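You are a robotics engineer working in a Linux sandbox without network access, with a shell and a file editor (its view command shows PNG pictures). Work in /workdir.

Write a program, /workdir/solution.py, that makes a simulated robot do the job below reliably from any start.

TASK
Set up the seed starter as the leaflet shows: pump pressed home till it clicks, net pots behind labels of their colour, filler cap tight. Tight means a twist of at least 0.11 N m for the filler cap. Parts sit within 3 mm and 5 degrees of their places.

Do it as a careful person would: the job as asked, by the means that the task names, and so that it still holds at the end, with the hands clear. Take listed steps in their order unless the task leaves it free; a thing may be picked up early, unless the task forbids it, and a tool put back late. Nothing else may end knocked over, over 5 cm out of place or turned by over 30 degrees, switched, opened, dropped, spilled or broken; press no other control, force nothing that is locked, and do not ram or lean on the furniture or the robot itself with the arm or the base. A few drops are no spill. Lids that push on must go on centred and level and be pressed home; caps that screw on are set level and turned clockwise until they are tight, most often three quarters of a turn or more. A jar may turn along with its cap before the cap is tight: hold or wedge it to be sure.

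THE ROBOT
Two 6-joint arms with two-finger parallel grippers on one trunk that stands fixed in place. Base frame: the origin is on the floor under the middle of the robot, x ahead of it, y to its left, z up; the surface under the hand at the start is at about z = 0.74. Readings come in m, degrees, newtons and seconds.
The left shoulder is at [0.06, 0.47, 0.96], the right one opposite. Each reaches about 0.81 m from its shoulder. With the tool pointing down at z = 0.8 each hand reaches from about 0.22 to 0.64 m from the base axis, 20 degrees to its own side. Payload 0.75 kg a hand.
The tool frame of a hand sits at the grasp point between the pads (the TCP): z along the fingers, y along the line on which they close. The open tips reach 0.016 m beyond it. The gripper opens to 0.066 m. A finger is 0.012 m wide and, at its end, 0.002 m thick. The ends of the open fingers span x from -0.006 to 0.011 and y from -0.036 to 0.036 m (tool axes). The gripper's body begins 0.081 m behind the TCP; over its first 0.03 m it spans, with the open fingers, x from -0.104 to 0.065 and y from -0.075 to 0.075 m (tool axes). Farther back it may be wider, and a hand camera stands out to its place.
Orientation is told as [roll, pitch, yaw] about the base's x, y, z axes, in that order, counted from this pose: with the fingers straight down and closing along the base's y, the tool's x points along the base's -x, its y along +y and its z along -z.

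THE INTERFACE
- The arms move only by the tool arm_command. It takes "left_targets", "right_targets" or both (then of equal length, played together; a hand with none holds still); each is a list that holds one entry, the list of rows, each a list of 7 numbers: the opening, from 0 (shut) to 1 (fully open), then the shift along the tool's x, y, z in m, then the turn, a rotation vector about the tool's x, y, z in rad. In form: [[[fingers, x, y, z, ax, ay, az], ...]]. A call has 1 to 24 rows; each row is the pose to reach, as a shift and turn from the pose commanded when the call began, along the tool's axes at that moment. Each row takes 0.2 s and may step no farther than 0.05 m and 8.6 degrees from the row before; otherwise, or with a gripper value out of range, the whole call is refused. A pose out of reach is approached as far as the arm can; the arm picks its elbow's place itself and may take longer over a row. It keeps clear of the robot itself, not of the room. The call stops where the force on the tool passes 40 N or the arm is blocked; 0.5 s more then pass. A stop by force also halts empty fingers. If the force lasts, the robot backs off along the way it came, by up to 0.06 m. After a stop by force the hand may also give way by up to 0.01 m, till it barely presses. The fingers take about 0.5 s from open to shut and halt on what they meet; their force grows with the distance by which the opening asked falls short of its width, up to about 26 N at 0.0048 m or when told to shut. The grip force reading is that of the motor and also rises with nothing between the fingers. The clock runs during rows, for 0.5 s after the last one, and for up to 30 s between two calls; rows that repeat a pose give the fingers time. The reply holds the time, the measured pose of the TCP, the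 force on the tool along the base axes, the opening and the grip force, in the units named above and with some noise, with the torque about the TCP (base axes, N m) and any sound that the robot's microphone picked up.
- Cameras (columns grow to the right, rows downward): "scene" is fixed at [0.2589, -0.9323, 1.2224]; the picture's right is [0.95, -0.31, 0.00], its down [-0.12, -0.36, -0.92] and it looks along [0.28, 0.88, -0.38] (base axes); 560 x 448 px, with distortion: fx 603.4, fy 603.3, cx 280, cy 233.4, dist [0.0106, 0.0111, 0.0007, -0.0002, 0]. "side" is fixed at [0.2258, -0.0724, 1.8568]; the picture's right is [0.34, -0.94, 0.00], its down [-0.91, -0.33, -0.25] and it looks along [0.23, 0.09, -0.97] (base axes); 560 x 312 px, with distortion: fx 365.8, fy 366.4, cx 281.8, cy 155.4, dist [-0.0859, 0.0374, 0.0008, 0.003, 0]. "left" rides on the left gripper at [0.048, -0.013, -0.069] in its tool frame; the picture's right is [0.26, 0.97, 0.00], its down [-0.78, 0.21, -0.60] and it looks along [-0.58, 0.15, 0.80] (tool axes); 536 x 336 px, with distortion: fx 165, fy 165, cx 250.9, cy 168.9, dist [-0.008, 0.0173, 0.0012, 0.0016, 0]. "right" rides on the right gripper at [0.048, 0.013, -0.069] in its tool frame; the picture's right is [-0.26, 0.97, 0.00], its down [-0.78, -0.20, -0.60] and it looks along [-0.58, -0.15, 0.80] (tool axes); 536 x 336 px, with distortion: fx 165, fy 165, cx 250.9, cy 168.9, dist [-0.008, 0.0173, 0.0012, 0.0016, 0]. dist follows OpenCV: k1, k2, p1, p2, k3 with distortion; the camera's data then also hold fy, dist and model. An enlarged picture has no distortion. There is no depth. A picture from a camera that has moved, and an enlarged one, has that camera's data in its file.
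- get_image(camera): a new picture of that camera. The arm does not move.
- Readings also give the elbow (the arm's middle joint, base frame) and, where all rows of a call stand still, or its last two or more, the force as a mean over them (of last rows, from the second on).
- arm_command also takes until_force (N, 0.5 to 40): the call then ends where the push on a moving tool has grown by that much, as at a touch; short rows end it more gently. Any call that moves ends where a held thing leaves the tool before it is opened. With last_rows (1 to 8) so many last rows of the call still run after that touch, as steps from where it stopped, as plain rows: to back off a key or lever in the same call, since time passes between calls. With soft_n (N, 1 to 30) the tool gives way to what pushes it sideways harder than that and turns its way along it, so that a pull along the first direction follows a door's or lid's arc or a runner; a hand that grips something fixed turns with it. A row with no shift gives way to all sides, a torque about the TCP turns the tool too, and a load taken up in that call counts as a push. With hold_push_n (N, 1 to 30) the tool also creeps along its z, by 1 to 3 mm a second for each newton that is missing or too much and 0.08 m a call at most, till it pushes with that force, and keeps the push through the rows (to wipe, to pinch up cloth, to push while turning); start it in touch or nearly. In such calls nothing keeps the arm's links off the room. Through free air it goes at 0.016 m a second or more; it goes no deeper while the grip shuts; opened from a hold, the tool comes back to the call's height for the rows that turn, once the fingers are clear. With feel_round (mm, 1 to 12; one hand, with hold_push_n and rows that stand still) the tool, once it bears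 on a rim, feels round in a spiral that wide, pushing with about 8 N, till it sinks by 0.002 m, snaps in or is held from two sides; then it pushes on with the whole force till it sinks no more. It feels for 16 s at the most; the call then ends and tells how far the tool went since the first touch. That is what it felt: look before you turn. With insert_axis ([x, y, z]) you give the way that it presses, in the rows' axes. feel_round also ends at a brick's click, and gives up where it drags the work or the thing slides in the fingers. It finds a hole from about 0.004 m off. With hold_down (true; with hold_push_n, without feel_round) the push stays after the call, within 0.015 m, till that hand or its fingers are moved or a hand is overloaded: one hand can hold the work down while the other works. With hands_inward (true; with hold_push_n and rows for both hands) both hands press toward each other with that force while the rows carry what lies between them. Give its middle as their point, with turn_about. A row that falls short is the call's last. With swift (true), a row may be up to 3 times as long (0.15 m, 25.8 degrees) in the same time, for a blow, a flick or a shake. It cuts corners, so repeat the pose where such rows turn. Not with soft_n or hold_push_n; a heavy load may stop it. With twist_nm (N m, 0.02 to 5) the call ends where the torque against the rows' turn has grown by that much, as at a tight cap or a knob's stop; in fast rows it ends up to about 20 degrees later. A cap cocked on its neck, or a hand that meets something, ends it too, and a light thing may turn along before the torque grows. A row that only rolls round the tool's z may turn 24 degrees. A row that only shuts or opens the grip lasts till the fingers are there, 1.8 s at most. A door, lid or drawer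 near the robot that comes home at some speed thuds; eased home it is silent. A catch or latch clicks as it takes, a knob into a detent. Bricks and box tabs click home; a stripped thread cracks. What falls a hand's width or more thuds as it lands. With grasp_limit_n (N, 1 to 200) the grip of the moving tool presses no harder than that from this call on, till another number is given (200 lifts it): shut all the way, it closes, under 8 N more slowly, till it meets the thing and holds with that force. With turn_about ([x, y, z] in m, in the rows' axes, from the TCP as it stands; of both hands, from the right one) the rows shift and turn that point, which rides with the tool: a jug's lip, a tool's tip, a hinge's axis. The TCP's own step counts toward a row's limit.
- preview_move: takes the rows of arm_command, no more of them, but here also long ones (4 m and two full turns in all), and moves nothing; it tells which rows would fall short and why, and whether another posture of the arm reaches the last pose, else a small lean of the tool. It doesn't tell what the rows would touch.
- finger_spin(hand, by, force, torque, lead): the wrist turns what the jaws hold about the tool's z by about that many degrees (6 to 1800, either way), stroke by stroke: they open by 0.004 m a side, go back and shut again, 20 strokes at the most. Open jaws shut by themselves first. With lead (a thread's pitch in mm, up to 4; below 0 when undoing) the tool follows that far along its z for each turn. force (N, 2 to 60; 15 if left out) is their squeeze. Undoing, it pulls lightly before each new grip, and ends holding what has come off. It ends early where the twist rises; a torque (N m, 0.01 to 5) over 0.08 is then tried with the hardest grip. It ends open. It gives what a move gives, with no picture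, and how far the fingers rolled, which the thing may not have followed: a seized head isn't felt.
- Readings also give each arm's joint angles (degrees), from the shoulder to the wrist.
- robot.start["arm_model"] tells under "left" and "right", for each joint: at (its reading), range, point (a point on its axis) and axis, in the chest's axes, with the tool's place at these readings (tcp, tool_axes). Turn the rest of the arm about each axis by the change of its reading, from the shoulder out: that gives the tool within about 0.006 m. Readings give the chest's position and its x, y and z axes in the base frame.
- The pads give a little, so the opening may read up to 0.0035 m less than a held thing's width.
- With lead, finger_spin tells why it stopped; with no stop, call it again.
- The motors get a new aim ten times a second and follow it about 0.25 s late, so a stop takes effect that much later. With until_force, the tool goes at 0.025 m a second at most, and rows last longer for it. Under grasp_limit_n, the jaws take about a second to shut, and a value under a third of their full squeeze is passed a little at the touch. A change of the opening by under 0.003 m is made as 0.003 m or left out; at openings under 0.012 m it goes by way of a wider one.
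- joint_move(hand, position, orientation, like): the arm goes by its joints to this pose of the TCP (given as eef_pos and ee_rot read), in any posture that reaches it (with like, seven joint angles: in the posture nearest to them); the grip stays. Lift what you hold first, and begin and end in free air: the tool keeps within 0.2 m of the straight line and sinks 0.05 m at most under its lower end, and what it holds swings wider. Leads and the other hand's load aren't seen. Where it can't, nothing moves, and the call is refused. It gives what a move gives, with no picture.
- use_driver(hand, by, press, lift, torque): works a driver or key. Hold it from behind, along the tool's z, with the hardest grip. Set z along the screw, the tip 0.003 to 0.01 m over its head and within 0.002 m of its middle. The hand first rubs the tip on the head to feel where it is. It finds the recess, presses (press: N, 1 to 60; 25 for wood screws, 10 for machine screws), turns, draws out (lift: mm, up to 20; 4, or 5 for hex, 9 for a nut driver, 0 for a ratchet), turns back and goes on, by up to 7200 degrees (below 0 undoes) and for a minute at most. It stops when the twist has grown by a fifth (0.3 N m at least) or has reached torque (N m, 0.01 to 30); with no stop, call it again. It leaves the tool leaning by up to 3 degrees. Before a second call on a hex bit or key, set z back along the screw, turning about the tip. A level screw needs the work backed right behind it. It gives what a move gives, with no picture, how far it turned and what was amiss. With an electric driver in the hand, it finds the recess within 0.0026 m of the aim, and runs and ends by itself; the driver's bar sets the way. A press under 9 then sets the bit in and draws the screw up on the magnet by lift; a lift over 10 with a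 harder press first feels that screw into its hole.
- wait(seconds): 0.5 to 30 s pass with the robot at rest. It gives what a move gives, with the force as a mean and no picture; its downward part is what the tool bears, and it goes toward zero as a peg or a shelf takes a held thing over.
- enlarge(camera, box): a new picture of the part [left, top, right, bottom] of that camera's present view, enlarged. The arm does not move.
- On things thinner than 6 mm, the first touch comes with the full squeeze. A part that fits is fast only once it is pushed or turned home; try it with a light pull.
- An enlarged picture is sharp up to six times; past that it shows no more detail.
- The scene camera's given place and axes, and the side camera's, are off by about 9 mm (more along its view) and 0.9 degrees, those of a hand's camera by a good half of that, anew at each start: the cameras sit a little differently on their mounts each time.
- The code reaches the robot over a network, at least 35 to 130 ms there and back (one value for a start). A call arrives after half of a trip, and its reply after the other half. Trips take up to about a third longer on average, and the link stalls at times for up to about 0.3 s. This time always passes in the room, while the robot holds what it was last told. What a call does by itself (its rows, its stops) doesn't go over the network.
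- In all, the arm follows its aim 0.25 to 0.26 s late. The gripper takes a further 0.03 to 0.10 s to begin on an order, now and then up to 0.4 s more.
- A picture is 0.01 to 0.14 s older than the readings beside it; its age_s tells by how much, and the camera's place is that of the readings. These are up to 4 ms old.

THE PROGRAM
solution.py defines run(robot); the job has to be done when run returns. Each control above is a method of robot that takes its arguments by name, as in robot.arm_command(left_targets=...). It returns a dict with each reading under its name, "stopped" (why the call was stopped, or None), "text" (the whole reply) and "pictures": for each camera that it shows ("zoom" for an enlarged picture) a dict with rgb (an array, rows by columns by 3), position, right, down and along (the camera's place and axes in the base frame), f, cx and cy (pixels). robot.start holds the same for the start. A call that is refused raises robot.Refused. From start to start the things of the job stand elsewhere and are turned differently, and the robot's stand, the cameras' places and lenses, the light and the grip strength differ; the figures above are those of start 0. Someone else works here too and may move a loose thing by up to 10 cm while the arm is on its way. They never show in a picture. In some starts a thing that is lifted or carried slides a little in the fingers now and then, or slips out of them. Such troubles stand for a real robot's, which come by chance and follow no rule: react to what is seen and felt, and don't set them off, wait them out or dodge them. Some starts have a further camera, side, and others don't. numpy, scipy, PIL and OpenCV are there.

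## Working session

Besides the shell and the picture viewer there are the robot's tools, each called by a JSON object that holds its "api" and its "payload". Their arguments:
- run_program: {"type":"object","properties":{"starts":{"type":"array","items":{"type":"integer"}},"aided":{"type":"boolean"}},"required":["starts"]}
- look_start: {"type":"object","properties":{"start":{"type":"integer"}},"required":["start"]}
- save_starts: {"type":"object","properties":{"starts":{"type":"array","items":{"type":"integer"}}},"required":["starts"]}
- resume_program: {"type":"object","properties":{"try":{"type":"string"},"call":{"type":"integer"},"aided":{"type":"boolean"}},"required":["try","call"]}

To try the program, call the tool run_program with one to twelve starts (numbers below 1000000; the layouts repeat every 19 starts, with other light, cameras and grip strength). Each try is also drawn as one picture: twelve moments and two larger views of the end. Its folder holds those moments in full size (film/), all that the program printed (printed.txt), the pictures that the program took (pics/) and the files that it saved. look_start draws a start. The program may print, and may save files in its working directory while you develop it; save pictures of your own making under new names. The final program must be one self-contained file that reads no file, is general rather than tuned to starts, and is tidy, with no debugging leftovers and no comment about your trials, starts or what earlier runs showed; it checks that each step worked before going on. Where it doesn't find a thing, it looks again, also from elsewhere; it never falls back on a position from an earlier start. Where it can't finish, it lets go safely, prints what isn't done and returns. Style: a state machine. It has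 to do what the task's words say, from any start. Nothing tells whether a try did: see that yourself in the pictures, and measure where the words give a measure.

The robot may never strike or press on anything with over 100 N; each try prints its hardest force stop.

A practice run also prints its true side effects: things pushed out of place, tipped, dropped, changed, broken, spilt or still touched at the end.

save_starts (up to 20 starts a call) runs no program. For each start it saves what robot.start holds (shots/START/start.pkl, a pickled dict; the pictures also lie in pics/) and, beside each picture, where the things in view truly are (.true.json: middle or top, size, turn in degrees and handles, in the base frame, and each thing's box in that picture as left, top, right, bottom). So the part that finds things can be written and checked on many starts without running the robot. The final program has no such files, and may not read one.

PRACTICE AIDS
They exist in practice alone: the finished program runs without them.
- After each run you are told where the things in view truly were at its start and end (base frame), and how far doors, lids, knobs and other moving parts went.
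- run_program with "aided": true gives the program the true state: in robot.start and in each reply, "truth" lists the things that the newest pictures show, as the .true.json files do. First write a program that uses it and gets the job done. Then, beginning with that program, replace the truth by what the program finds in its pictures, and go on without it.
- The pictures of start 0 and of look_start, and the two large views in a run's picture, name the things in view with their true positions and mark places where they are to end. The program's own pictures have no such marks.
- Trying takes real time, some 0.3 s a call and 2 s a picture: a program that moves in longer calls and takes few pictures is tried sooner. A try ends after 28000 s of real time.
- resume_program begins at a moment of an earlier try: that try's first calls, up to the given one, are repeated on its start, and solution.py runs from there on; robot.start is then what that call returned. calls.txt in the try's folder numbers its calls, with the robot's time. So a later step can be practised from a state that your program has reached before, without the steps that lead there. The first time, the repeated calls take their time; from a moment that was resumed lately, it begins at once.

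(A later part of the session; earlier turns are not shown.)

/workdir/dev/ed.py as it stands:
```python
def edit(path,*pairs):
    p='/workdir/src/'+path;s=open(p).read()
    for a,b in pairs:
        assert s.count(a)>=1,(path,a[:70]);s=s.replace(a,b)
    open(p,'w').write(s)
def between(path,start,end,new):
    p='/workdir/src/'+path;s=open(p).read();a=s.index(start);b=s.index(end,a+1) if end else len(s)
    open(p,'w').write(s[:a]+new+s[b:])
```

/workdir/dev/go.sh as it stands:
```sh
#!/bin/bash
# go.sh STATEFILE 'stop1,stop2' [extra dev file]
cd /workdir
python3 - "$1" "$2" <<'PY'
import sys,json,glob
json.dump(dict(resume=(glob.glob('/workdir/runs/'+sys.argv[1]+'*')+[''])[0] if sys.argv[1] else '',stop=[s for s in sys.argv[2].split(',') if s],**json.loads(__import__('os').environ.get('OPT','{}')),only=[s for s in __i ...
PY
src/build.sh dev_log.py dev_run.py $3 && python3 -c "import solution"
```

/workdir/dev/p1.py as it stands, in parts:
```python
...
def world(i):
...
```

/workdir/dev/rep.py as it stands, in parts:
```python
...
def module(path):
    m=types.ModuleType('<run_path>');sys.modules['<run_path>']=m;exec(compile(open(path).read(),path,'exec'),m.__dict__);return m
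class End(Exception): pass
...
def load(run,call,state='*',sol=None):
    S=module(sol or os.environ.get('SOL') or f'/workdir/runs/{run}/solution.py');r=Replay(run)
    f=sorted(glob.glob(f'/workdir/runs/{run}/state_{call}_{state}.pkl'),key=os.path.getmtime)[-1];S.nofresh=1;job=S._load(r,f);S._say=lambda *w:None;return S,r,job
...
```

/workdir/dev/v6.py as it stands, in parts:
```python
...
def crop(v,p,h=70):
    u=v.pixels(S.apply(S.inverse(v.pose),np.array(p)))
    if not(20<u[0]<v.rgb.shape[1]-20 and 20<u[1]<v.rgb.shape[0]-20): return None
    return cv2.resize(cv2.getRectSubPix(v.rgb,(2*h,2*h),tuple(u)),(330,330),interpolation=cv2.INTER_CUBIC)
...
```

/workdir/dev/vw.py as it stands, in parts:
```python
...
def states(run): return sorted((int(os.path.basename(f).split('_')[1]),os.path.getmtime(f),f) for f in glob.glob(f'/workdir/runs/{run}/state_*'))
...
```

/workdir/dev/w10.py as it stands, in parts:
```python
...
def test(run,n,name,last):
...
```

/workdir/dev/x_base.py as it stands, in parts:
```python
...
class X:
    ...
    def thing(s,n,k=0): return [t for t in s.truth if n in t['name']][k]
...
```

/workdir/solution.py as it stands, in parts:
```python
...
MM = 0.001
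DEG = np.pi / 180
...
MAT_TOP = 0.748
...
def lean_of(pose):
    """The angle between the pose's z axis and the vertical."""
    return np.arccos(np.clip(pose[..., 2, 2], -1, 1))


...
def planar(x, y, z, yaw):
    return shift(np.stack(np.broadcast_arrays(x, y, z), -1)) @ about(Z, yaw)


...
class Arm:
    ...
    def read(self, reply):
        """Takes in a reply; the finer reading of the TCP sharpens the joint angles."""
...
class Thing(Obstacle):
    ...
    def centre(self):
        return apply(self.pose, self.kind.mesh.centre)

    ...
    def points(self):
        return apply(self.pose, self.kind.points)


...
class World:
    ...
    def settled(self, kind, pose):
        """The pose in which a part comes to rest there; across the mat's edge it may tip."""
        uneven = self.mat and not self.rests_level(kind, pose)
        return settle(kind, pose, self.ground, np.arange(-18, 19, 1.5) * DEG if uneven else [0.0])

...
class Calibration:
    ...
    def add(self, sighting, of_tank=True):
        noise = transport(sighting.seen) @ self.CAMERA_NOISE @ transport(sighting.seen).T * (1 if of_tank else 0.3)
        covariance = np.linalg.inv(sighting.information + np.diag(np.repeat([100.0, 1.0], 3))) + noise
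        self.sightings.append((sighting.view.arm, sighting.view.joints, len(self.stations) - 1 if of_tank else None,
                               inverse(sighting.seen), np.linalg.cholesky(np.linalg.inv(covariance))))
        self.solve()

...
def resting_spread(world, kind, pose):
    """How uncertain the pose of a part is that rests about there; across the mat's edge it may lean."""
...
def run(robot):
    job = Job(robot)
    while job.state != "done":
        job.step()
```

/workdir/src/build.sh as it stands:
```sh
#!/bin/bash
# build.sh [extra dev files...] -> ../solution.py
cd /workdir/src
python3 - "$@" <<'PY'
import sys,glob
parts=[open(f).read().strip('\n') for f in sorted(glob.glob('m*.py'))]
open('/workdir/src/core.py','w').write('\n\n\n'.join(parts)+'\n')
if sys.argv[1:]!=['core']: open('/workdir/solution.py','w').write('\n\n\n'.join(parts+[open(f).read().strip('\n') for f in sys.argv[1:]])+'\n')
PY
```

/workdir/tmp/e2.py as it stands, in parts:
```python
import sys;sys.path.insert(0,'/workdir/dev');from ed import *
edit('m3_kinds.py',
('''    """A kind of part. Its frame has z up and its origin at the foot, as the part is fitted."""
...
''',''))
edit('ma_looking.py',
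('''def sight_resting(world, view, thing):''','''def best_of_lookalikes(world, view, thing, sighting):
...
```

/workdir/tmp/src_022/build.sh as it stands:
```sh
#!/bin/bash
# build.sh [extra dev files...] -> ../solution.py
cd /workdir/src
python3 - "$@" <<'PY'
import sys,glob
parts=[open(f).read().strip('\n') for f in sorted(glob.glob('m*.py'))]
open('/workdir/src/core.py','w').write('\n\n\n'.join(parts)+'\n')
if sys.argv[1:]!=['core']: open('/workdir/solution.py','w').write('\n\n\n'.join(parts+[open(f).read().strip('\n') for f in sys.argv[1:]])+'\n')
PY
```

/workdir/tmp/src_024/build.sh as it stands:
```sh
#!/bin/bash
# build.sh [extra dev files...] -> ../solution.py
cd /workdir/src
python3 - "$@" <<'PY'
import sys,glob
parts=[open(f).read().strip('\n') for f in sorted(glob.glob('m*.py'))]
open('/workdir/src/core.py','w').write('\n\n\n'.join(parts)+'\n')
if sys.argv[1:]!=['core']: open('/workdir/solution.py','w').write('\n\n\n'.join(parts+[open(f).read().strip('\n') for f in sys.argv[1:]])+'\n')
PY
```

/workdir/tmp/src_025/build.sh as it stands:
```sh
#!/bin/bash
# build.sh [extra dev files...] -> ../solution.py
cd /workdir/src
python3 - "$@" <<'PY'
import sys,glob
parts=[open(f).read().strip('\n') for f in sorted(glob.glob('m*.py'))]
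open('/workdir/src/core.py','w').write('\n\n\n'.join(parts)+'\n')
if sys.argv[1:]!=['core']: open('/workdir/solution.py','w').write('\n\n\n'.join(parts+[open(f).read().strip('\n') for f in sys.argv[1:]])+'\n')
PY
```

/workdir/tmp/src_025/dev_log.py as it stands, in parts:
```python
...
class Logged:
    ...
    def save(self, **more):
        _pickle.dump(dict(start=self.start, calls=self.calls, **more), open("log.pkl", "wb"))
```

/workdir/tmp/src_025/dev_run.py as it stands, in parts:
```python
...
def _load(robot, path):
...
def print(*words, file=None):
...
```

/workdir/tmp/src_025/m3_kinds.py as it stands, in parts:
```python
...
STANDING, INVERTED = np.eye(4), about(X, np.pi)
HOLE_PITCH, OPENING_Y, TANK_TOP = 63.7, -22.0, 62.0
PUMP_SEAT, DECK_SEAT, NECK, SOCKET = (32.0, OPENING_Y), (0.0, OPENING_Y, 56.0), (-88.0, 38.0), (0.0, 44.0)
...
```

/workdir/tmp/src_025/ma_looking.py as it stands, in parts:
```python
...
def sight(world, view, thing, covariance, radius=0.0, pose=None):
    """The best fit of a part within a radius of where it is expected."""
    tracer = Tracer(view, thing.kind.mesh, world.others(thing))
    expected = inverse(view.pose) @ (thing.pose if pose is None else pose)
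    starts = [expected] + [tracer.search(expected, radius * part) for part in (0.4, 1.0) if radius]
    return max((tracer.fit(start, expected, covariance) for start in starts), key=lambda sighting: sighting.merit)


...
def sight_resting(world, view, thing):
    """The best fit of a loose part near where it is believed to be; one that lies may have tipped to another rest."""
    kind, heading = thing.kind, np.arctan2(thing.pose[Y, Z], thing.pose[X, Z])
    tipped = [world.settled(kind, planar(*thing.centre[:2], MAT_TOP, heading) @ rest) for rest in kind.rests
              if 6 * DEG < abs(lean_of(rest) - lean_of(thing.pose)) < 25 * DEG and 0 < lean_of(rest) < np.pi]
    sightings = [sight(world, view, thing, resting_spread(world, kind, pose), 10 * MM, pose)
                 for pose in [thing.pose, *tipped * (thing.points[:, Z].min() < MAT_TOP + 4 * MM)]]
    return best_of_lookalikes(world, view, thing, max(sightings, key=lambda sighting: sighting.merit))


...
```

```bash
cd /workdir/dev && python3 - <<'EOF'
from ed import *
edit('ma_looking.py',("""    tipped = [world.settled(kind, planar(*thing.centre[:2], MAT_TOP, heading) @ rest) for rest in kind.rests
              if 6 * DEG < abs(lean_of(rest) - lean_of(thing.pose)) < 25 * DEG and 0 < lean_of(rest) < np.pi]
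    sightings = [sight(world, view, thing, resting_spread(world, kind, pose), 10 * MM, pose)
                 for pose in [thing.pose, *tipped * (thing.points[:, Z].min() < MAT_TOP + 4 * MM)]]
""","""    lies = thing.points[:, Z].min() < MAT_TOP + 4 * MM and lean_of(thing.pose) > 45 * DEG
    tipped = [world.settled(kind, planar(*thing.centre[:2], MAT_TOP, heading) @ rest) for rest in kind.rests
              if lies and 6 * DEG < abs(lean_of(rest) - lean_of(thing.pose)) < 25 * DEG]
    sightings = [sight(world, view, thing, resting_spread(world, kind, pose), 10 * MM, pose)
                 for pose in [thing.pose, *tipped]]
"""))
EOF
cat > smoke.py <<'EOF'
"""smoke.py TAG RUN[:first:last[:states]] ... : runs each logged state once with the current dev solution on a lenient replay; reports crashes and changed outcomes"""
import rep,vw,sys,os,cv2,traceback,pickle,time
cv2.setNumThreads(1)
class Lenient(rep.Replay):
    def __getattr__(s,name):
        if name not in('arm_command','enlarge','wait','joint_move'): raise AttributeError(name)
        def call(**k):
            C=s.L['calls'];i=s.count;s.made+=1
            if s.made>400: raise rep.End()
            if name=='enlarge':
                i=next((j for j in range(i,len(C)) if C[j][0]=='enlarge' and C[j][1]['camera']==k['camera']),None)
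                if i is None: raise rep.End()
                s.count=i+1
            elif i<min(len(C),s.until) and C[i][0]!='enlarge': s.count+=1
            else: i=max(j for j in range(min(i,len(C))) if C[j][0]!='enlarge')
            r=dict(C[i][2]);r['pictures']={c:{**p,'rgb':cv2.imdecode(p['rgb'],1)} for c,p in r['pictures'].items()};return r
        return call
S=rep.module('/workdir/solution.py');S._say=lambda *w:None;hit=set()
M=sys.monitoring;M.use_tool_id(1,'c')
def line(code,n):
    if code.co_filename=='/workdir/solution.py': hit.add(n)
    return M.DISABLE
M.register_callback(1,M.events.LINE,line);M.set_events(1,M.events.LINE)
for a in sys.argv[2:]:
    run,*rest=a.split(':');r=Lenient(run);st=vw.states(run);t0=time.time();n=0
    first,last=(int(rest[0]),int(rest[1])) if rest else (0,9999)
    for (c,_,f),(c2,_,f2) in zip(st,st[1:]):
        name=os.path.basename(f)[:-4].split('_',2)[2];then=os.path.basename(f2)[:-4].split('_',2)[2]
        if not first<=c<=last or rest[2:] and name not in rest[2].split(','): continue
        job=S._load(r,f);r.until,r.made,r.sights=c2,0,[];n+=1
        try: got=getattr(job,job.state)()
        except S.Trouble as e: got='T:'+str(e)
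        except rep.End: got='end'
        except Exception: got='CRASH '+traceback.format_exc(limit=-2)
        if got!=then and not(got[:2]=='T:' and then in('recover','retry')): print(run[-3:],c,name,job.part and job.part.kind.name,'was',then,'now',got,flush=True)
    print(run,n,'states %.0fs'%(time.time()-t0),flush=True)
    pickle.dump(hit,open(f'/workdir/tmp/hit_{sys.argv[1]}.pkl','wb'))
EOF
cat > cov.py <<'EOF'
"""lines of the program (without dev hooks) that no smoke run reached"""
import pickle,glob,ast
hit=set().union(*[pickle.load(open(f,'rb')) for f in glob.glob('/workdir/tmp/hit_*.pkl')])
src=open('/workdir/solution.py').read();L=src.split('\n');end=next(i for i,l in enumerate(L) if l.startswith('def run('))
start=next(i for i,l in enumerate(L) if l.startswith('class Arm'))
for f in ast.walk(ast.parse(src)):
    if isinstance(f,ast.FunctionDef) and start<f.lineno<end:
        miss=[n for n in ast.walk(f) if isinstance(n,ast.stmt) and n is not f and not isinstance(n,(ast.Raise,ast.Return,ast.Break,ast.Continue,ast.Try)) and not(isinstance(n,ast.Expr) and isinstance(n.value,ast.Constant)) and not any(k in hit for k in range(n.lineno,n.end_lineno+1))]
        if miss: print(f.name,sorted(n.lineno for n in miss))
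EOF
python3 --version; rm -f ../tmp/hit_*; ./go.sh '' '' >/dev/null; (./L smoke.py a 023_start57 023_start66 > ../tmp/p0.txt 2>&1 & ./L smoke.py b 023_start58 023_start59 > ../tmp/p1.txt 2>&1; wait; cat ../tmp/p0.txt ../tmp/p1.txt | cut -c1-220 | head -70)
```

```text
Python 3.13.15
023_start57 158 states 117s
023_start66 145 states 71s
023_start58 144 states 74s
023_start59 141 states 83s
```

```bash
cd /workdir/dev && (./L smoke.py c 024_start75:250:330 024_start80:240:480 024_start83 > ../tmp/p0.txt 2>&1 & ./L smoke.py d 024_start91:950:1300 023_start72:600:1100 024_start79 > ../tmp/p1.txt 2>&1; wait; cat ../tmp/p0.txt ../tmp/p1.txt | cut -c1-220 | head -70; python3 cov.py)
```

```text
024_start75 7 states 11s
t80 379 check deck was next_part now T:the deck does not sit well
024_start80 22 states 45s
t83 1207 fit filler cap was finish now T:the filler cap does not go in
024_start83 182 states 129s
t91 1134 pick lamp hood was recover now plan
024_start91 33 states 57s
t72 875 fit lamp post was secure now T:the lamp post does not go in
023_start72 55 states 178s
024_start79 208 states 145s
camera_pose [723, 724, 725]
shut_on [1841]
__init__ [571, 572, 573, 574, 575, 576, 577, 578, 579, 580, 581, 582]
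__init__ [787, 788, 789, 790, 791]
__init__ [1182]
guesses_on [1356, 1357]
__init__ [2045, 2046, 2047, 2048, 2049, 2050, 2051, 2052]
step [2060, 2061, 2062, 2064, 2066, 2067]
state_after [2070, 2071, 2072, 2073, 2075]
clear_way [2236]
pick [2324, 2330]
search [2460]
inspect [2471, 2472]
clear_hands [2484, 2485, 2486, 2487, 2488, 2489, 2490, 2491]
```

```bash
cd /workdir && src/build.sh && python3 -c "import solution" && rm -rf tmp/src_025 && cp -r src tmp/src_026
```

```text
(no output)
```

{"api": "run_program", "payload": {"starts": [136,137,139,140,145,147,148,151], "aided": false}}

```text
start 136: the program ran to its end; ended at 1648 s after 1086 calls; force stops 0; side effects: none; picture: runs/026_start136/film.png
truly, at the start (base frame, m): seed starter tank middle [0.609, -0.052, 0.791], turned -84.0 degrees; grow deck middle [0.35, 0.007, 0.754], turned -151.0 degrees; green net pot middle [0.51, 0.215, 0.77], turned -90.0 degrees; peat cone middle [0.647, 0.139, 0.772], turned -17.0 degrees; sprouting dome middle [0.294, -0.137, 0.759], turned 100.0 degrees; purple net pot middle [0.51, 0.29, 0.77], turned -90.0 degrees; peat cone middle [0.44, 0.378, 0.752], turned 0.0 degrees; sprouting dome middle [0.438, -0.176, 0.767], turned -138.0 degrees; orange net pot middle [0.51, 0.14, 0.77], turned -90.0 degrees; peat cone middle [0.65, 0.217, 0.772], turned -36.0 degrees; sprouting dome middle [0.412, -0.393, 0.767], turned -96.0 degrees; lamp post middle [0.525, -0.22, 0.819], turned -90.0 degrees; lamp hood middle [0.631, -0.406, 0.759], turned -100.0 degrees; water pump middle [0.418, 0.141, 0.763], turned -5.0 degrees; filler cap middle [0.435, 0.225, 0.756], turned -90.0 degrees; green potting mat middle [0.545, -0.04, 0.751], turned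 -90.0 degrees
truly, at the end (base frame, m): seed starter tank middle [0.315, -0.003, 0.783], turned -90.0 degrees; grow deck middle [0.293, -0.003, 0.804], turned 90.0 degrees; green net pot middle [0.294, 0.061, 0.803], turned -18.0 degrees; peat cone middle [0.293, -0.002, 0.808], turned -115.0 degrees; sprouting dome middle [0.293, -0.003, 0.832], turned 128.0 degrees; purple net pot middle [0.293, -0.003, 0.803], turned 117.0 degrees; peat cone middle [0.293, 0.062, 0.808], turned 126.0 degrees; sprouting dome middle [0.294, 0.061, 0.832], turned 50.0 degrees; orange net pot middle [0.293, -0.067, 0.803], turned -116.0 degrees; peat cone middle [0.294, -0.066, 0.808], turned -107.0 degrees; sprouting dome middle [0.293, -0.067, 0.832], turned -3.0 degrees; lamp post middle [0.357, -0.003, 0.873], turned -90.0 degrees; lamp hood middle [0.313, -0.003, 0.929], turned -90.0 degrees; water pump middle [0.293, -0.035, 0.771], turned -143.0 degrees; filler cap middle [0.354, 0.085, 0.81], turned 97.0 degrees
fit: the tank is not where it was
fit: the tank is not where it was
The seed starter is set up.

start 137: the program ran to its end; ended at 1224 s after 811 calls; force stops 0; side effects: none; picture: runs/026_start137/film.png
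truly, at the start (base frame, m): seed starter tank middle [0.573, 0.012, 0.791], turned -90.0 degrees; grow deck middle [0.436, 0.013, 0.756], turned -90.0 degrees; green net pot middle [0.507, 0.267, 0.77], turned -90.0 degrees; peat cone middle [0.686, 0.225, 0.772], turned 92.0 degrees; sprouting dome middle [0.304, 0.037, 0.759], turned 78.0 degrees; purple net pot middle [0.502, 0.378, 0.77], turned -127.0 degrees; peat cone middle [0.622, 0.368, 0.772], turned -170.0 degrees; sprouting dome middle [0.411, -0.219, 0.767], turned -92.0 degrees; orange net pot middle [0.507, 0.192, 0.77], turned -90.0 degrees; peat cone middle [0.623, 0.317, 0.772], turned 21.0 degrees; sprouting dome middle [0.435, -0.358, 0.767], turned -100.0 degrees; lamp post middle [0.52, -0.168, 0.819], turned -90.0 degrees; lamp hood middle [0.601, -0.362, 0.759], turned -52.0 degrees; water pump middle [0.432, 0.188, 0.771], turned -90.0 degrees; filler cap middle [0.412, 0.294, 0.756], turned -108.0 degrees; green potting mat middle [0.541, 0.012, 0.751], turned -90.0 degrees
truly, at the end (base frame, m): seed starter tank middle [0.316, -0.001, 0.783], turned -89.0 degrees; grow deck middle [0.294, -0.002, 0.804], turned 91.0 degrees; green net pot middle [0.293, 0.061, 0.803], turned -177.0 degrees; peat cone middle [0.293, -0.002, 0.808], turned -24.0 degrees; sprouting dome middle [0.293, -0.002, 0.832], turned 146.0 degrees; purple net pot middle [0.294, -0.002, 0.803], turned 176.0 degrees; peat cone middle [0.294, -0.065, 0.808], turned 144.0 degrees; sprouting dome middle [0.294, 0.061, 0.832], turned -151.0 degrees; orange net pot middle [0.295, -0.066, 0.803], turned -166.0 degrees; peat cone middle [0.294, 0.062, 0.808], turned -54.0 degrees; sprouting dome middle [0.295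, -0.066, 0.832], turned -23.0 degrees; lamp post middle [0.358, -0.001, 0.873], turned -89.0 degrees; lamp hood middle [0.314, -0.001, 0.929], turned -89.0 degrees; water pump middle [0.295, -0.033, 0.771], turned 94.0 degrees; filler cap middle [0.353, 0.087, 0.81], turned 99.0 degrees
The seed starter is set up.

start 139: the program ran to its end; ended at 1237 s after 850 calls; force stops 0; side effects: none; picture: runs/026_start139/film.png
truly, at the start (base frame, m): seed starter tank middle [0.577, 0.06, 0.791], turned -90.0 degrees; grow deck middle [0.44, 0.06, 0.756], turned -90.0 degrees; green net pot middle [0.51, 0.315, 0.77], turned -90.0 degrees; peat cone middle [0.688, 0.247, 0.772], turned -161.0 degrees; sprouting dome middle [0.332, 0.008, 0.759], turned 4.0 degrees; purple net pot middle [0.51, 0.39, 0.77], turned -90.0 degrees; peat cone middle [0.619, 0.301, 0.772], turned 80.0 degrees; sprouting dome middle [0.44, -0.2, 0.767], turned -90.0 degrees; orange net pot middle [0.51, 0.24, 0.77], turned -90.0 degrees; peat cone middle [0.65, 0.428, 0.772], turned 87.0 degrees; sprouting dome middle [0.24, -0.045, 0.759], turned 87.0 degrees; lamp post middle [0.525, -0.12, 0.819], turned -90.0 degrees; lamp hood middle [0.418, -0.357, 0.757], turned -144.0 degrees; water pump middle [0.443, 0.262, 0.763], turned 131.0 degrees; filler cap middle [0.435, 0.325, 0.756], turned -90.0 degrees; green potting mat middle [0.545, 0.06, 0.751], turned -90.0 degrees
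truly, at the end (base frame, m): seed starter tank middle [0.301, 0.003, 0.783], turned -89.0 degrees; grow deck middle [0.279, 0.003, 0.804], turned 91.0 degrees; green net pot middle [0.278, 0.066, 0.803], turned -35.0 degrees; peat cone middle [0.278, 0.004, 0.808], turned -23.0 degrees; sprouting dome middle [0.28, -0.062, 0.832], turned 137.0 degrees; purple net pot middle [0.279, 0.002, 0.803], turned -168.0 degrees; peat cone middle [0.278, 0.065, 0.808], turned 129.0 degrees; sprouting dome middle [0.279, 0.002, 0.832], turned -64.0 degrees; orange net pot middle [0.28, -0.062, 0.803], turned -170.0 degrees; peat cone middle [0.281, -0.063, 0.808], turned 10.0 degrees; sprouting dome middle [0.279, 0.066, 0.832], turned 12.0 degrees; lamp post middle [0.343, 0.003, 0.873], turned -89.0 degrees; lamp hood middle [0.299, 0.003, 0.929], turned -89.0 degrees; water pump middle [0.28, -0.03, 0.771], turned 107.0 degrees; filler cap middle [0.338, 0.092, 0.81], turned 120.0 degrees
The seed starter is set up.

start 140: the program ran to its end; ended at 1267 s after 909 calls; force stops 0; side effects: none; picture: runs/026_start140/film.png
truly, at the start (base frame, m): seed starter tank middle [0.579, -0.013, 0.791], turned 174.0 degrees; grow deck middle [0.346, -0.041, 0.753], turned -52.0 degrees; green net pot middle [0.51, 0.215, 0.77], turned -90.0 degrees; peat cone middle [0.673, -0.157, 0.772], turned 52.0 degrees; sprouting dome middle [0.304, -0.194, 0.759], turned 62.0 degrees; purple net pot middle [0.51, 0.29, 0.77], turned -90.0 degrees; peat cone middle [0.624, 0.196, 0.772], turned 156.0 degrees; sprouting dome middle [0.303, -0.291, 0.759], turned -36.0 degrees; orange net pot middle [0.506, 0.152, 0.77], turned -60.0 degrees; peat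 cone middle [0.607, 0.381, 0.752], turned -5.0 degrees; sprouting dome middle [0.302, -0.398, 0.759], turned -4.0 degrees; lamp post middle [0.525, -0.22, 0.819], turned -90.0 degrees; lamp hood middle [0.617, -0.398, 0.759], turned -59.0 degrees; water pump middle [0.435, 0.135, 0.771], turned -90.0 degrees; filler cap middle [0.435, 0.225, 0.756], turned -90.0 degrees; green potting mat middle [0.545, -0.04, 0.751], turned -90.0 degrees
truly, at the end (base frame, m): seed starter tank middle [0.308, -0.006, 0.783], turned 98.0 degrees; grow deck middle [0.33, -0.003, 0.804], turned -82.0 degrees; green net pot middle [0.338, -0.066, 0.803], turned -68.0 degrees; peat cone middle [0.339, -0.067, 0.808], turned 145.0 degrees; sprouting dome middle [0.339, -0.065, 0.832], turned 54.0 degrees; purple net pot middle [0.33, -0.002, 0.803], turned 54.0 degrees; peat cone middle [0.329, -0.001, 0.808], turned 71.0 degrees; sprouting dome middle [0.33, -0.003, 0.832], turned -135.0 degrees; orange net pot middle [0.322, 0.062, 0.803], turned 12.0 degrees; peat cone middle [0.322, 0.061, 0.808], turned 88.0 degrees; sprouting dome middle [0.322, 0.062, 0.832], turned -104.0 degrees; lamp post middle [0.267, -0.012, 0.873], turned -82.0 degrees; lamp hood middle [0.311, -0.006, 0.929], turned 98.0 degrees; water pump middle [0.326, 0.029, 0.771], turned -96.0 degrees; filler cap middle [0.283, -0.098, 0.81], turned -89.0 degrees
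pick: the peat cone is not seen in the fingers
The seed starter is set up.

start 145: the program ran to its end; ended at 1223 s after 851 calls; force stops 0; side effects: none; picture: runs/026_start145/film.png
truly, at the start (base frame, m): seed starter tank middle [0.577, -0.04, 0.791], turned -90.0 degrees; grow deck middle [0.336, 0.046, 0.753], turned 167.0 degrees; green net pot middle [0.51, 0.215, 0.77], turned -90.0 degrees; peat cone middle [0.568, 0.159, 0.772], turned -14.0 degrees; sprouting dome middle [0.31, -0.202, 0.759], turned -53.0 degrees; purple net pot middle [0.51, 0.29, 0.77], turned -90.0 degrees; peat cone middle [0.623, 0.223, 0.772], turned 54.0 degrees; sprouting dome middle [0.354, -0.301, 0.759], turned 39.0 degrees; orange net pot middle [0.51, 0.14, 0.77], turned -90.0 degrees; peat cone middle [0.63, 0.315, 0.772], turned 140.0 degrees; sprouting dome middle [0.463, -0.232, 0.767], turned -120.0 degrees; lamp post middle [0.525, -0.22, 0.819], turned -90.0 degrees; lamp hood middle [0.685, -0.338, 0.759], turned -6.0 degrees; water pump middle [0.418, 0.141, 0.763], turned 6.0 degrees; filler cap middle [0.435, 0.225, 0.756], turned -90.0 degrees; green potting mat middle [0.545, -0.04, 0.751], turned -90.0 degrees
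truly, at the end (base frame, m): seed starter tank middle [0.319, -0.015, 0.783], turned -91.0 degrees; grow deck middle [0.297, -0.015, 0.804], turned 89.0 degrees; green net pot middle [0.298, 0.05, 0.803], turned -1.0 degrees; peat cone middle [0.298, 0.049, 0.808], turned -126.0 degrees; sprouting dome middle [0.297, 0.05, 0.832], turned -60.0 degrees; purple net pot middle [0.297, -0.014, 0.803], turned 121.0 degrees; peat cone middle [0.296, -0.013, 0.808], turned -40.0 degrees; sprouting dome middle [0.294, -0.079, 0.832], turned -40.0 degrees; orange net pot middle [0.295, -0.079, 0.803], turned -151.0 degrees; peat cone middle [0.294, -0.08, 0.808], turned 113.0 degrees; sprouting dome middle [0.296, -0.014, 0.832], turned 63.0 degrees; lamp post middle [0.36, -0.016, 0.873], turned -91.0 degrees; lamp hood middle [0.317, -0.015, 0.929], turned -91.0 degrees; water pump middle [0.296, -0.046, 0.771], turned 14.0 degrees; filler cap middle [0.359, 0.072, 0.81], turned 69.0 degrees
check: the peat cone does not sit well
The seed starter is set up.

start 147: the program ran to its end; ended at 1097 s after 756 calls; force stops 0; side effects: none; picture: runs/026_start147/film.png
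truly, at the start (base frame, m): seed starter tank middle [0.554, 0.039, 0.791], turned 158.0 degrees; grow deck middle [0.326, 0.154, 0.748], turned -93.0 degrees; green net pot middle [0.574, 0.268, 0.77], turned 57.0 degrees; peat cone middle [0.579, -0.105, 0.772], turned 11.0 degrees; sprouting dome middle [0.504, -0.118, 0.767], turned 23.0 degrees; purple net pot middle [0.56, 0.34, 0.77], turned -90.0 degrees; peat cone middle [0.596, 0.412, 0.764], turned -149.0 degrees; sprouting dome middle [0.374, -0.329, 0.759], turned -77.0 degrees; orange net pot middle [0.56, 0.19, 0.77], turned -90.0 degrees; peat cone middle [0.679, 0.366, 0.772], turned 141.0 degrees; sprouting dome middle [0.272, -0.156, 0.759], turned -129.0 degrees; lamp post middle [0.575, -0.17, 0.819], turned -90.0 degrees; lamp hood middle [0.534, -0.325, 0.759], turned 96.0 degrees; water pump middle [0.485, 0.185, 0.771], turned -90.0 degrees; filler cap middle [0.485, 0.275, 0.756], turned -90.0 degrees; green potting mat middle [0.595, 0.01, 0.751], turned -90.0 degrees
truly, at the end (base frame, m): seed starter tank middle [0.289, 0.005, 0.783], turned 87.0 degrees; grow deck middle [0.31, 0.004, 0.804], turned -93.0 degrees; green net pot middle [0.307, -0.06, 0.803], turned 31.0 degrees; peat cone middle [0.307, -0.06, 0.808], turned 157.0 degrees; sprouting dome middle [0.311, 0.003, 0.832], turned 117.0 degrees; purple net pot middle [0.311, 0.004, 0.803], turned 42.0 degrees; peat cone middle [0.31, 0.005, 0.808], turned -120.0 degrees; sprouting dome middle [0.314, 0.067, 0.832], turned 82.0 degrees; orange net pot middle [0.314, 0.066, 0.803], turned 178.0 degrees; peat cone middle [0.314, 0.066, 0.808], turned -176.0 degrees; sprouting dome middle [0.307, -0.059, 0.832], turned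 -163.0 degrees; lamp post middle [0.247, 0.007, 0.873], turned -93.0 degrees; lamp hood middle [0.291, 0.005, 0.929], turned 87.0 degrees; water pump middle [0.313, 0.036, 0.771], turned -105.0 degrees; filler cap middle [0.246, -0.081, 0.81], turned 101.0 degrees
The seed starter is set up.

start 148: the program ran to its end; ended at 1137 s after 805 calls; force stops 0; side effects: none; picture: runs/026_start148/film.png
truly, at the start (base frame, m): seed starter tank middle [0.577, 0.06, 0.791], turned -90.0 degrees; grow deck middle [0.396, 0.137, 0.756], turned 168.0 degrees; green net pot middle [0.491, 0.296, 0.77], turned 84.0 degrees; peat cone middle [0.563, 0.24, 0.772], turned -67.0 degrees; sprouting dome middle [0.307, 0.042, 0.759], turned -22.0 degrees; purple net pot middle [0.51, 0.39, 0.77], turned -90.0 degrees; peat cone middle [0.672, 0.34, 0.772], turned -97.0 degrees; sprouting dome middle [0.306, -0.076, 0.759], turned 34.0 degrees; orange net pot middle [0.51, 0.24, 0.77], turned -90.0 degrees; peat cone middle [0.683, 0.284, 0.772], turned -85.0 degrees; sprouting dome middle [0.385, -0.32, 0.764], turned 7.0 degrees; lamp post middle [0.525, -0.12, 0.819], turned -90.0 degrees; lamp hood middle [0.549, -0.321, 0.761], turned -3.0 degrees; water pump middle [0.435, 0.235, 0.771], turned -90.0 degrees; filler cap middle [0.435, 0.325, 0.756], turned -90.0 degrees; green potting mat middle [0.545, 0.06, 0.751], turned -90.0 degrees
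truly, at the end (base frame, m): seed starter tank middle [0.311, 0.006, 0.783], turned -89.0 degrees; grow deck middle [0.289, 0.006, 0.804], turned 91.0 degrees; green net pot middle [0.287, 0.071, 0.803], turned 158.0 degrees; peat cone middle [0.288, 0.072, 0.808], turned -70.0 degrees; sprouting dome middle [0.288, 0.071, 0.832], turned -140.0 degrees; purple net pot middle [0.289, 0.006, 0.803], turned -161.0 degrees; peat cone middle [0.289, -0.059, 0.808], turned 175.0 degrees; sprouting dome middle [0.289, 0.005, 0.832], turned -160.0 degrees; orange net pot middle [0.289, -0.058, 0.803], turned 166.0 degrees; peat cone middle [0.289, 0.007, 0.808], turned -173.0 degrees; sprouting dome middle [0.289, -0.058, 0.832], turned -70.0 degrees; lamp post middle [0.352, 0.006, 0.873], turned -89.0 degrees; lamp hood middle [0.309, 0.005, 0.929], turned -89.0 degrees; water pump middle [0.289, -0.027, 0.771], turned 75.0 degrees; filler cap middle [0.347, 0.094, 0.81], turned 71.0 degrees
The seed starter is set up.

start 151: the program ran to its end; ended at 1109 s after 805 calls; force stops 0; side effects: none; picture: runs/026_start151/film.png
truly, at the start (base frame, m): seed starter tank middle [0.577, -0.04, 0.791], turned -90.0 degrees; grow deck middle [0.447, -0.012, 0.756], turned -90.0 degrees; green net pot middle [0.527, 0.203, 0.77], turned -72.0 degrees; peat cone middle [0.67, 0.172, 0.772], turned -46.0 degrees; sprouting dome middle [0.437, -0.17, 0.767], turned 8.0 degrees; purple net pot middle [0.51, 0.29, 0.77], turned -90.0 degrees; peat cone middle [0.635, 0.271, 0.772], turned -119.0 degrees; sprouting dome middle [0.433, -0.356, 0.767], turned -160.0 degrees; orange net pot middle [0.51, 0.14, 0.77], turned -90.0 degrees; peat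 cone middle [0.536, 0.362, 0.764], turned 128.0 degrees; sprouting dome middle [0.322, -0.045, 0.759], turned 147.0 degrees; lamp post middle [0.525, -0.22, 0.819], turned -90.0 degrees; lamp hood middle [0.63, -0.447, 0.758], turned -134.0 degrees; water pump middle [0.435, 0.135, 0.771], turned -90.0 degrees; filler cap middle [0.417, 0.225, 0.756], turned 162.0 degrees; green potting mat middle [0.545, -0.04, 0.751], turned -90.0 degrees
truly, at the end (base frame, m): seed starter tank middle [0.308, -0.005, 0.783], turned -91.0 degrees; grow deck middle [0.286, -0.005, 0.804], turned 90.0 degrees; green net pot middle [0.286, 0.059, 0.803], turned -103.0 degrees; peat cone middle [0.285, -0.004, 0.808], turned -137.0 degrees; sprouting dome middle [0.284, -0.068, 0.832], turned 155.0 degrees; purple net pot middle [0.286, -0.004, 0.803], turned -79.0 degrees; peat cone middle [0.283, -0.068, 0.808], turned -129.0 degrees; sprouting dome middle [0.285, -0.005, 0.832], turned -89.0 degrees; orange net pot middle [0.285, -0.068, 0.803], turned -138.0 degrees; peat cone middle [0.285, 0.059, 0.808], turned 120.0 degrees; sprouting dome middle [0.286, 0.059, 0.832], turned -123.0 degrees; lamp post middle [0.349, -0.006, 0.873], turned -91.0 degrees; lamp hood middle [0.306, -0.005, 0.929], turned -91.0 degrees; water pump middle [0.285, -0.037, 0.771], turned 80.0 degrees; filler cap middle [0.347, 0.082, 0.81], turned -18.0 degrees
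The seed starter is set up.
```

```bash
cd /workdir && cp solution.py tmp/solution_026.py
ls runs/026_start136 runs/026_start136/film; cat runs/026_start136/printed.txt; head -c 600 runs/026_start136/calls.txt; ls runs/026_start136/pics | wc -l; df -h /workdir | tail -1
```

```text
runs/026_start136:
calls.txt
film
film.png
pics
printed.txt
solution.py

runs/026_start136/film:
00_0s.png
01_49s.png
02_86s.png
03_164s.png
04_263s.png
05_365s.png
06_580s.png
07_754s.png
08_933s.png
09_1154s.png
10_1350s.png
11_1648s.png
fit: the tank is not where it was
fit: the tank is not where it was
The seed starter is set up.
1 0.8 s joint_move
2 3.5 s arm_command
3 4.6 s wait
4 4.8 s enlarge
5 5.8 s joint_move
6 9.5 s arm_command
7 10.6 s wait
8 10.8 s enlarge
9 13.1 s arm_command
10 14.2 s wait
11 14.3 s enlarge
12 16.2 s arm_command
13 17.4 s wait
14 17.5 s enlarge
15 19.4 s arm_command
16 20.5 s wait
17 20.7 s enlarge
18 25.6 s arm_command
19 26.6 s arm_command
20 27.8 s wait
21 27.9 s enlarge
22 32.8 s arm_command
23 34.0 s arm_command
24 35.2 s wait
25 35.3 s enlarge
26 36.8 s arm_command
27 38.0 s wait
28 38.1 s enlarge
29 39.6 s arm_command
30 40.7 s wait
31 40.9 s enlarge
32 42.3 s arm_command
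33 43.5 s wa404
/dev/vda        252G   11G   72G  13% /
```

View /workdir/runs/026_start136/film.png

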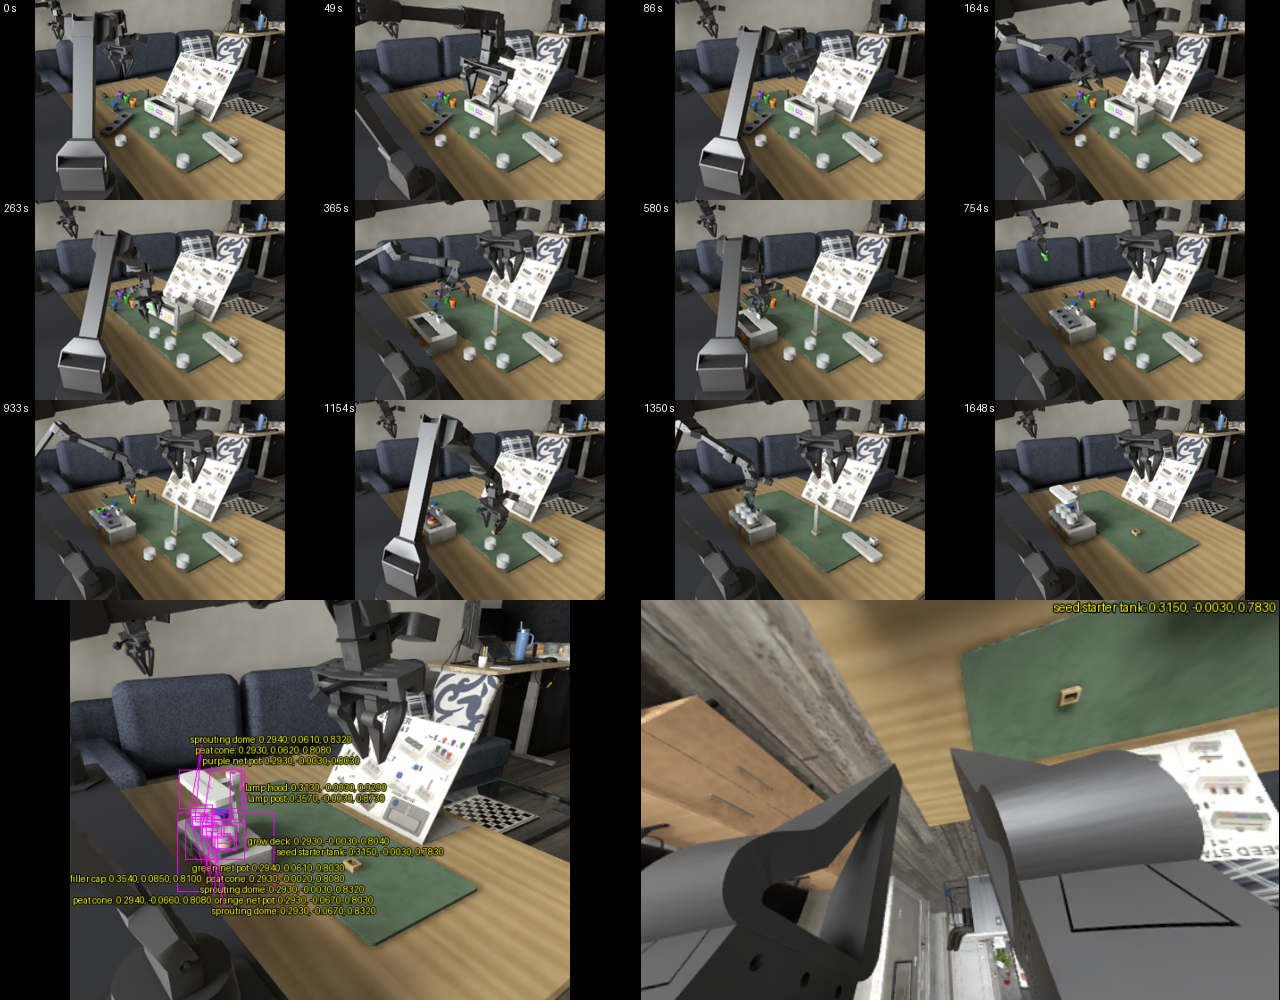

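```bash
cd /workdir/dev && cat > seats.py <<'EOF'
"""mean true place of each fitted part in the tank's frame, from the ends of logged runs"""
import pickle,glob,numpy as np,collections,sys
R=collections.defaultdict(list)
for f in sorted(sum([glob.glob(f'/workdir/runs/{a}_*/log.pkl') for a in sys.argv[1:]],[])):
    C=pickle.load(open(f,'rb'))['calls']
    T=[c[2]['truth'] for c in C if c[2].get('truth') and c[3].startswith('inspect')]
    if not T: continue
    t=max(T,key=len);tank=[x for x in t if 'tank' in x['name']]
    if not tank: continue
    tank=tank[0];P={x['name']:np.array(x['centre'][:2]) for x in t};a=np.radians(tank['yaw']);Rm=np.array([[np.cos(a),np.sin(a)],[-np.sin(a),np.cos(a)]])
    for x in t:
        p=Rm@(np.array(x['centre'][:2])-tank['centre'][:2])*1e3;n=x['name'].split()[-1]
        if n in('pot','cone','dome'): n+='%+d'%round(p[0]/64)
        if n not in('tank','mat'): R[n].append([*p,(x['centre'][2]-tank['centre'][2])*1e3+43,x['tilt']])
for n in sorted(R): a=np.array(R[n]);print(n,len(a),a.mean(0).round(2),a.std(0).round(2))
EOF
./L seats.py 021 022 023 024
```

```text
cap 14 [-87.93  38.04  70.     0.  ] [0.49 0.4  0.   0.  ]
cone+0 14 [ 5.000e-02 -2.195e+01  6.800e+01  0.000e+00] [1.15 1.03 0.   0.  ]
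cone+1 14 [ 63.95 -22.49  68.     0.  ] [0.94 1.11 0.   0.  ]
cone-1 14 [-63.91 -21.9   68.     0.  ] [0.99 0.96 0.   0.  ]
deck 14 [ -0.09 -21.95  64.     0.  ] [0.57 0.47 0.   0.  ]
dome+0 14 [  0.11 -22.15  92.     0.  ] [0.79 0.92 0.   0.  ]
dome+1 14 [ 64.02 -22.29  92.     0.  ] [0.77 0.9  0.   0.  ]
dome-1 14 [-63.85 -21.9   92.     0.  ] [0.66 0.69 0.   0.  ]
hood 14 [  0.27  -2.08 189.     4.  ] [0.44 0.25 0.   0.  ]
post 14 [  0.24  41.46 133.     2.  ] [0.55 0.48 0.   0.  ]
pot+0 14 [ 5.000e-02 -2.201e+01  6.300e+01  0.000e+00] [0.67 0.66 0.   0.  ]
pot+1 14 [ 63.95 -22.29  63.     0.  ] [0.7  0.87 0.   0.  ]
pot-1 14 [-63.85 -22.12  63.     0.  ] [0.77 0.43 0.   0.  ]
pump 14 [ 32.07 -22.1   31.     0.  ] [0.46 0.4  0.   0.  ]
```

```bash
cd /workdir && python3 -c "
from PIL import Image
a=Image.open('runs/026_start137/film.png').crop((120,720,360,920)).resize((720,600),Image.LANCZOS)
b=Image.open('start0/pics/000_scene.png').convert('RGB');print(b.size)
c=Image.new('RGB',(720+750,600));c.paste(a,(0,0));c.paste(b.resize((750,600),Image.LANCZOS),(720,0));c.save('tmp/x.png')"
```

```text
(560, 448)
```

View /workdir/tmp/x.png

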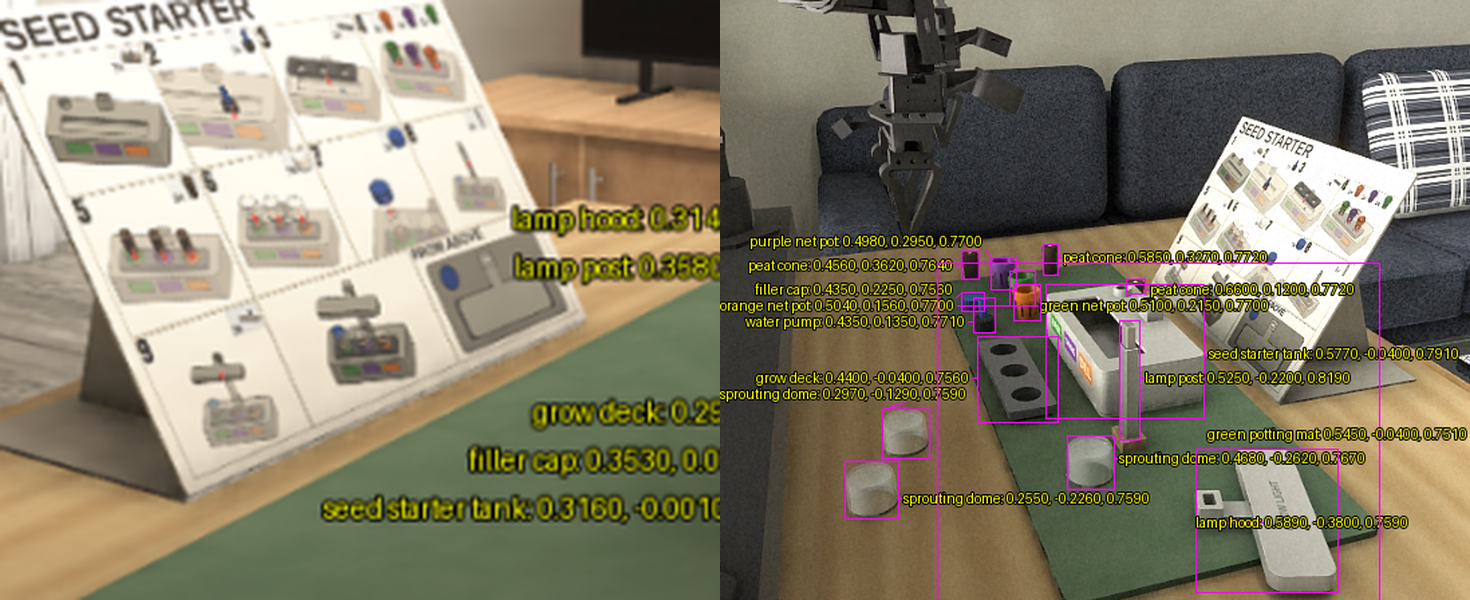

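```bash
cd /workdir/dev && python3 - <<'EOF'
from ed import *
edit('m3_kinds.py',("HOLE_PITCH, OPENING_Y, TANK_TOP = 63.7, -22.0, 62.0","HOLE_PITCH, OPENING_Y = 64.0, -22.0"))
EOF
grep -n TANK_TOP ../src/*.py; ./go.sh '' '' && ./L smoke.py a 023_start57:0:330
```

```text
../src/core.py:342:HOLE_PITCH, OPENING_Y, TANK_TOP = 63.7, -22.0, 62.0
{"resume": "", "stop": [], "only": []}
023_start57 42 states 64s
```

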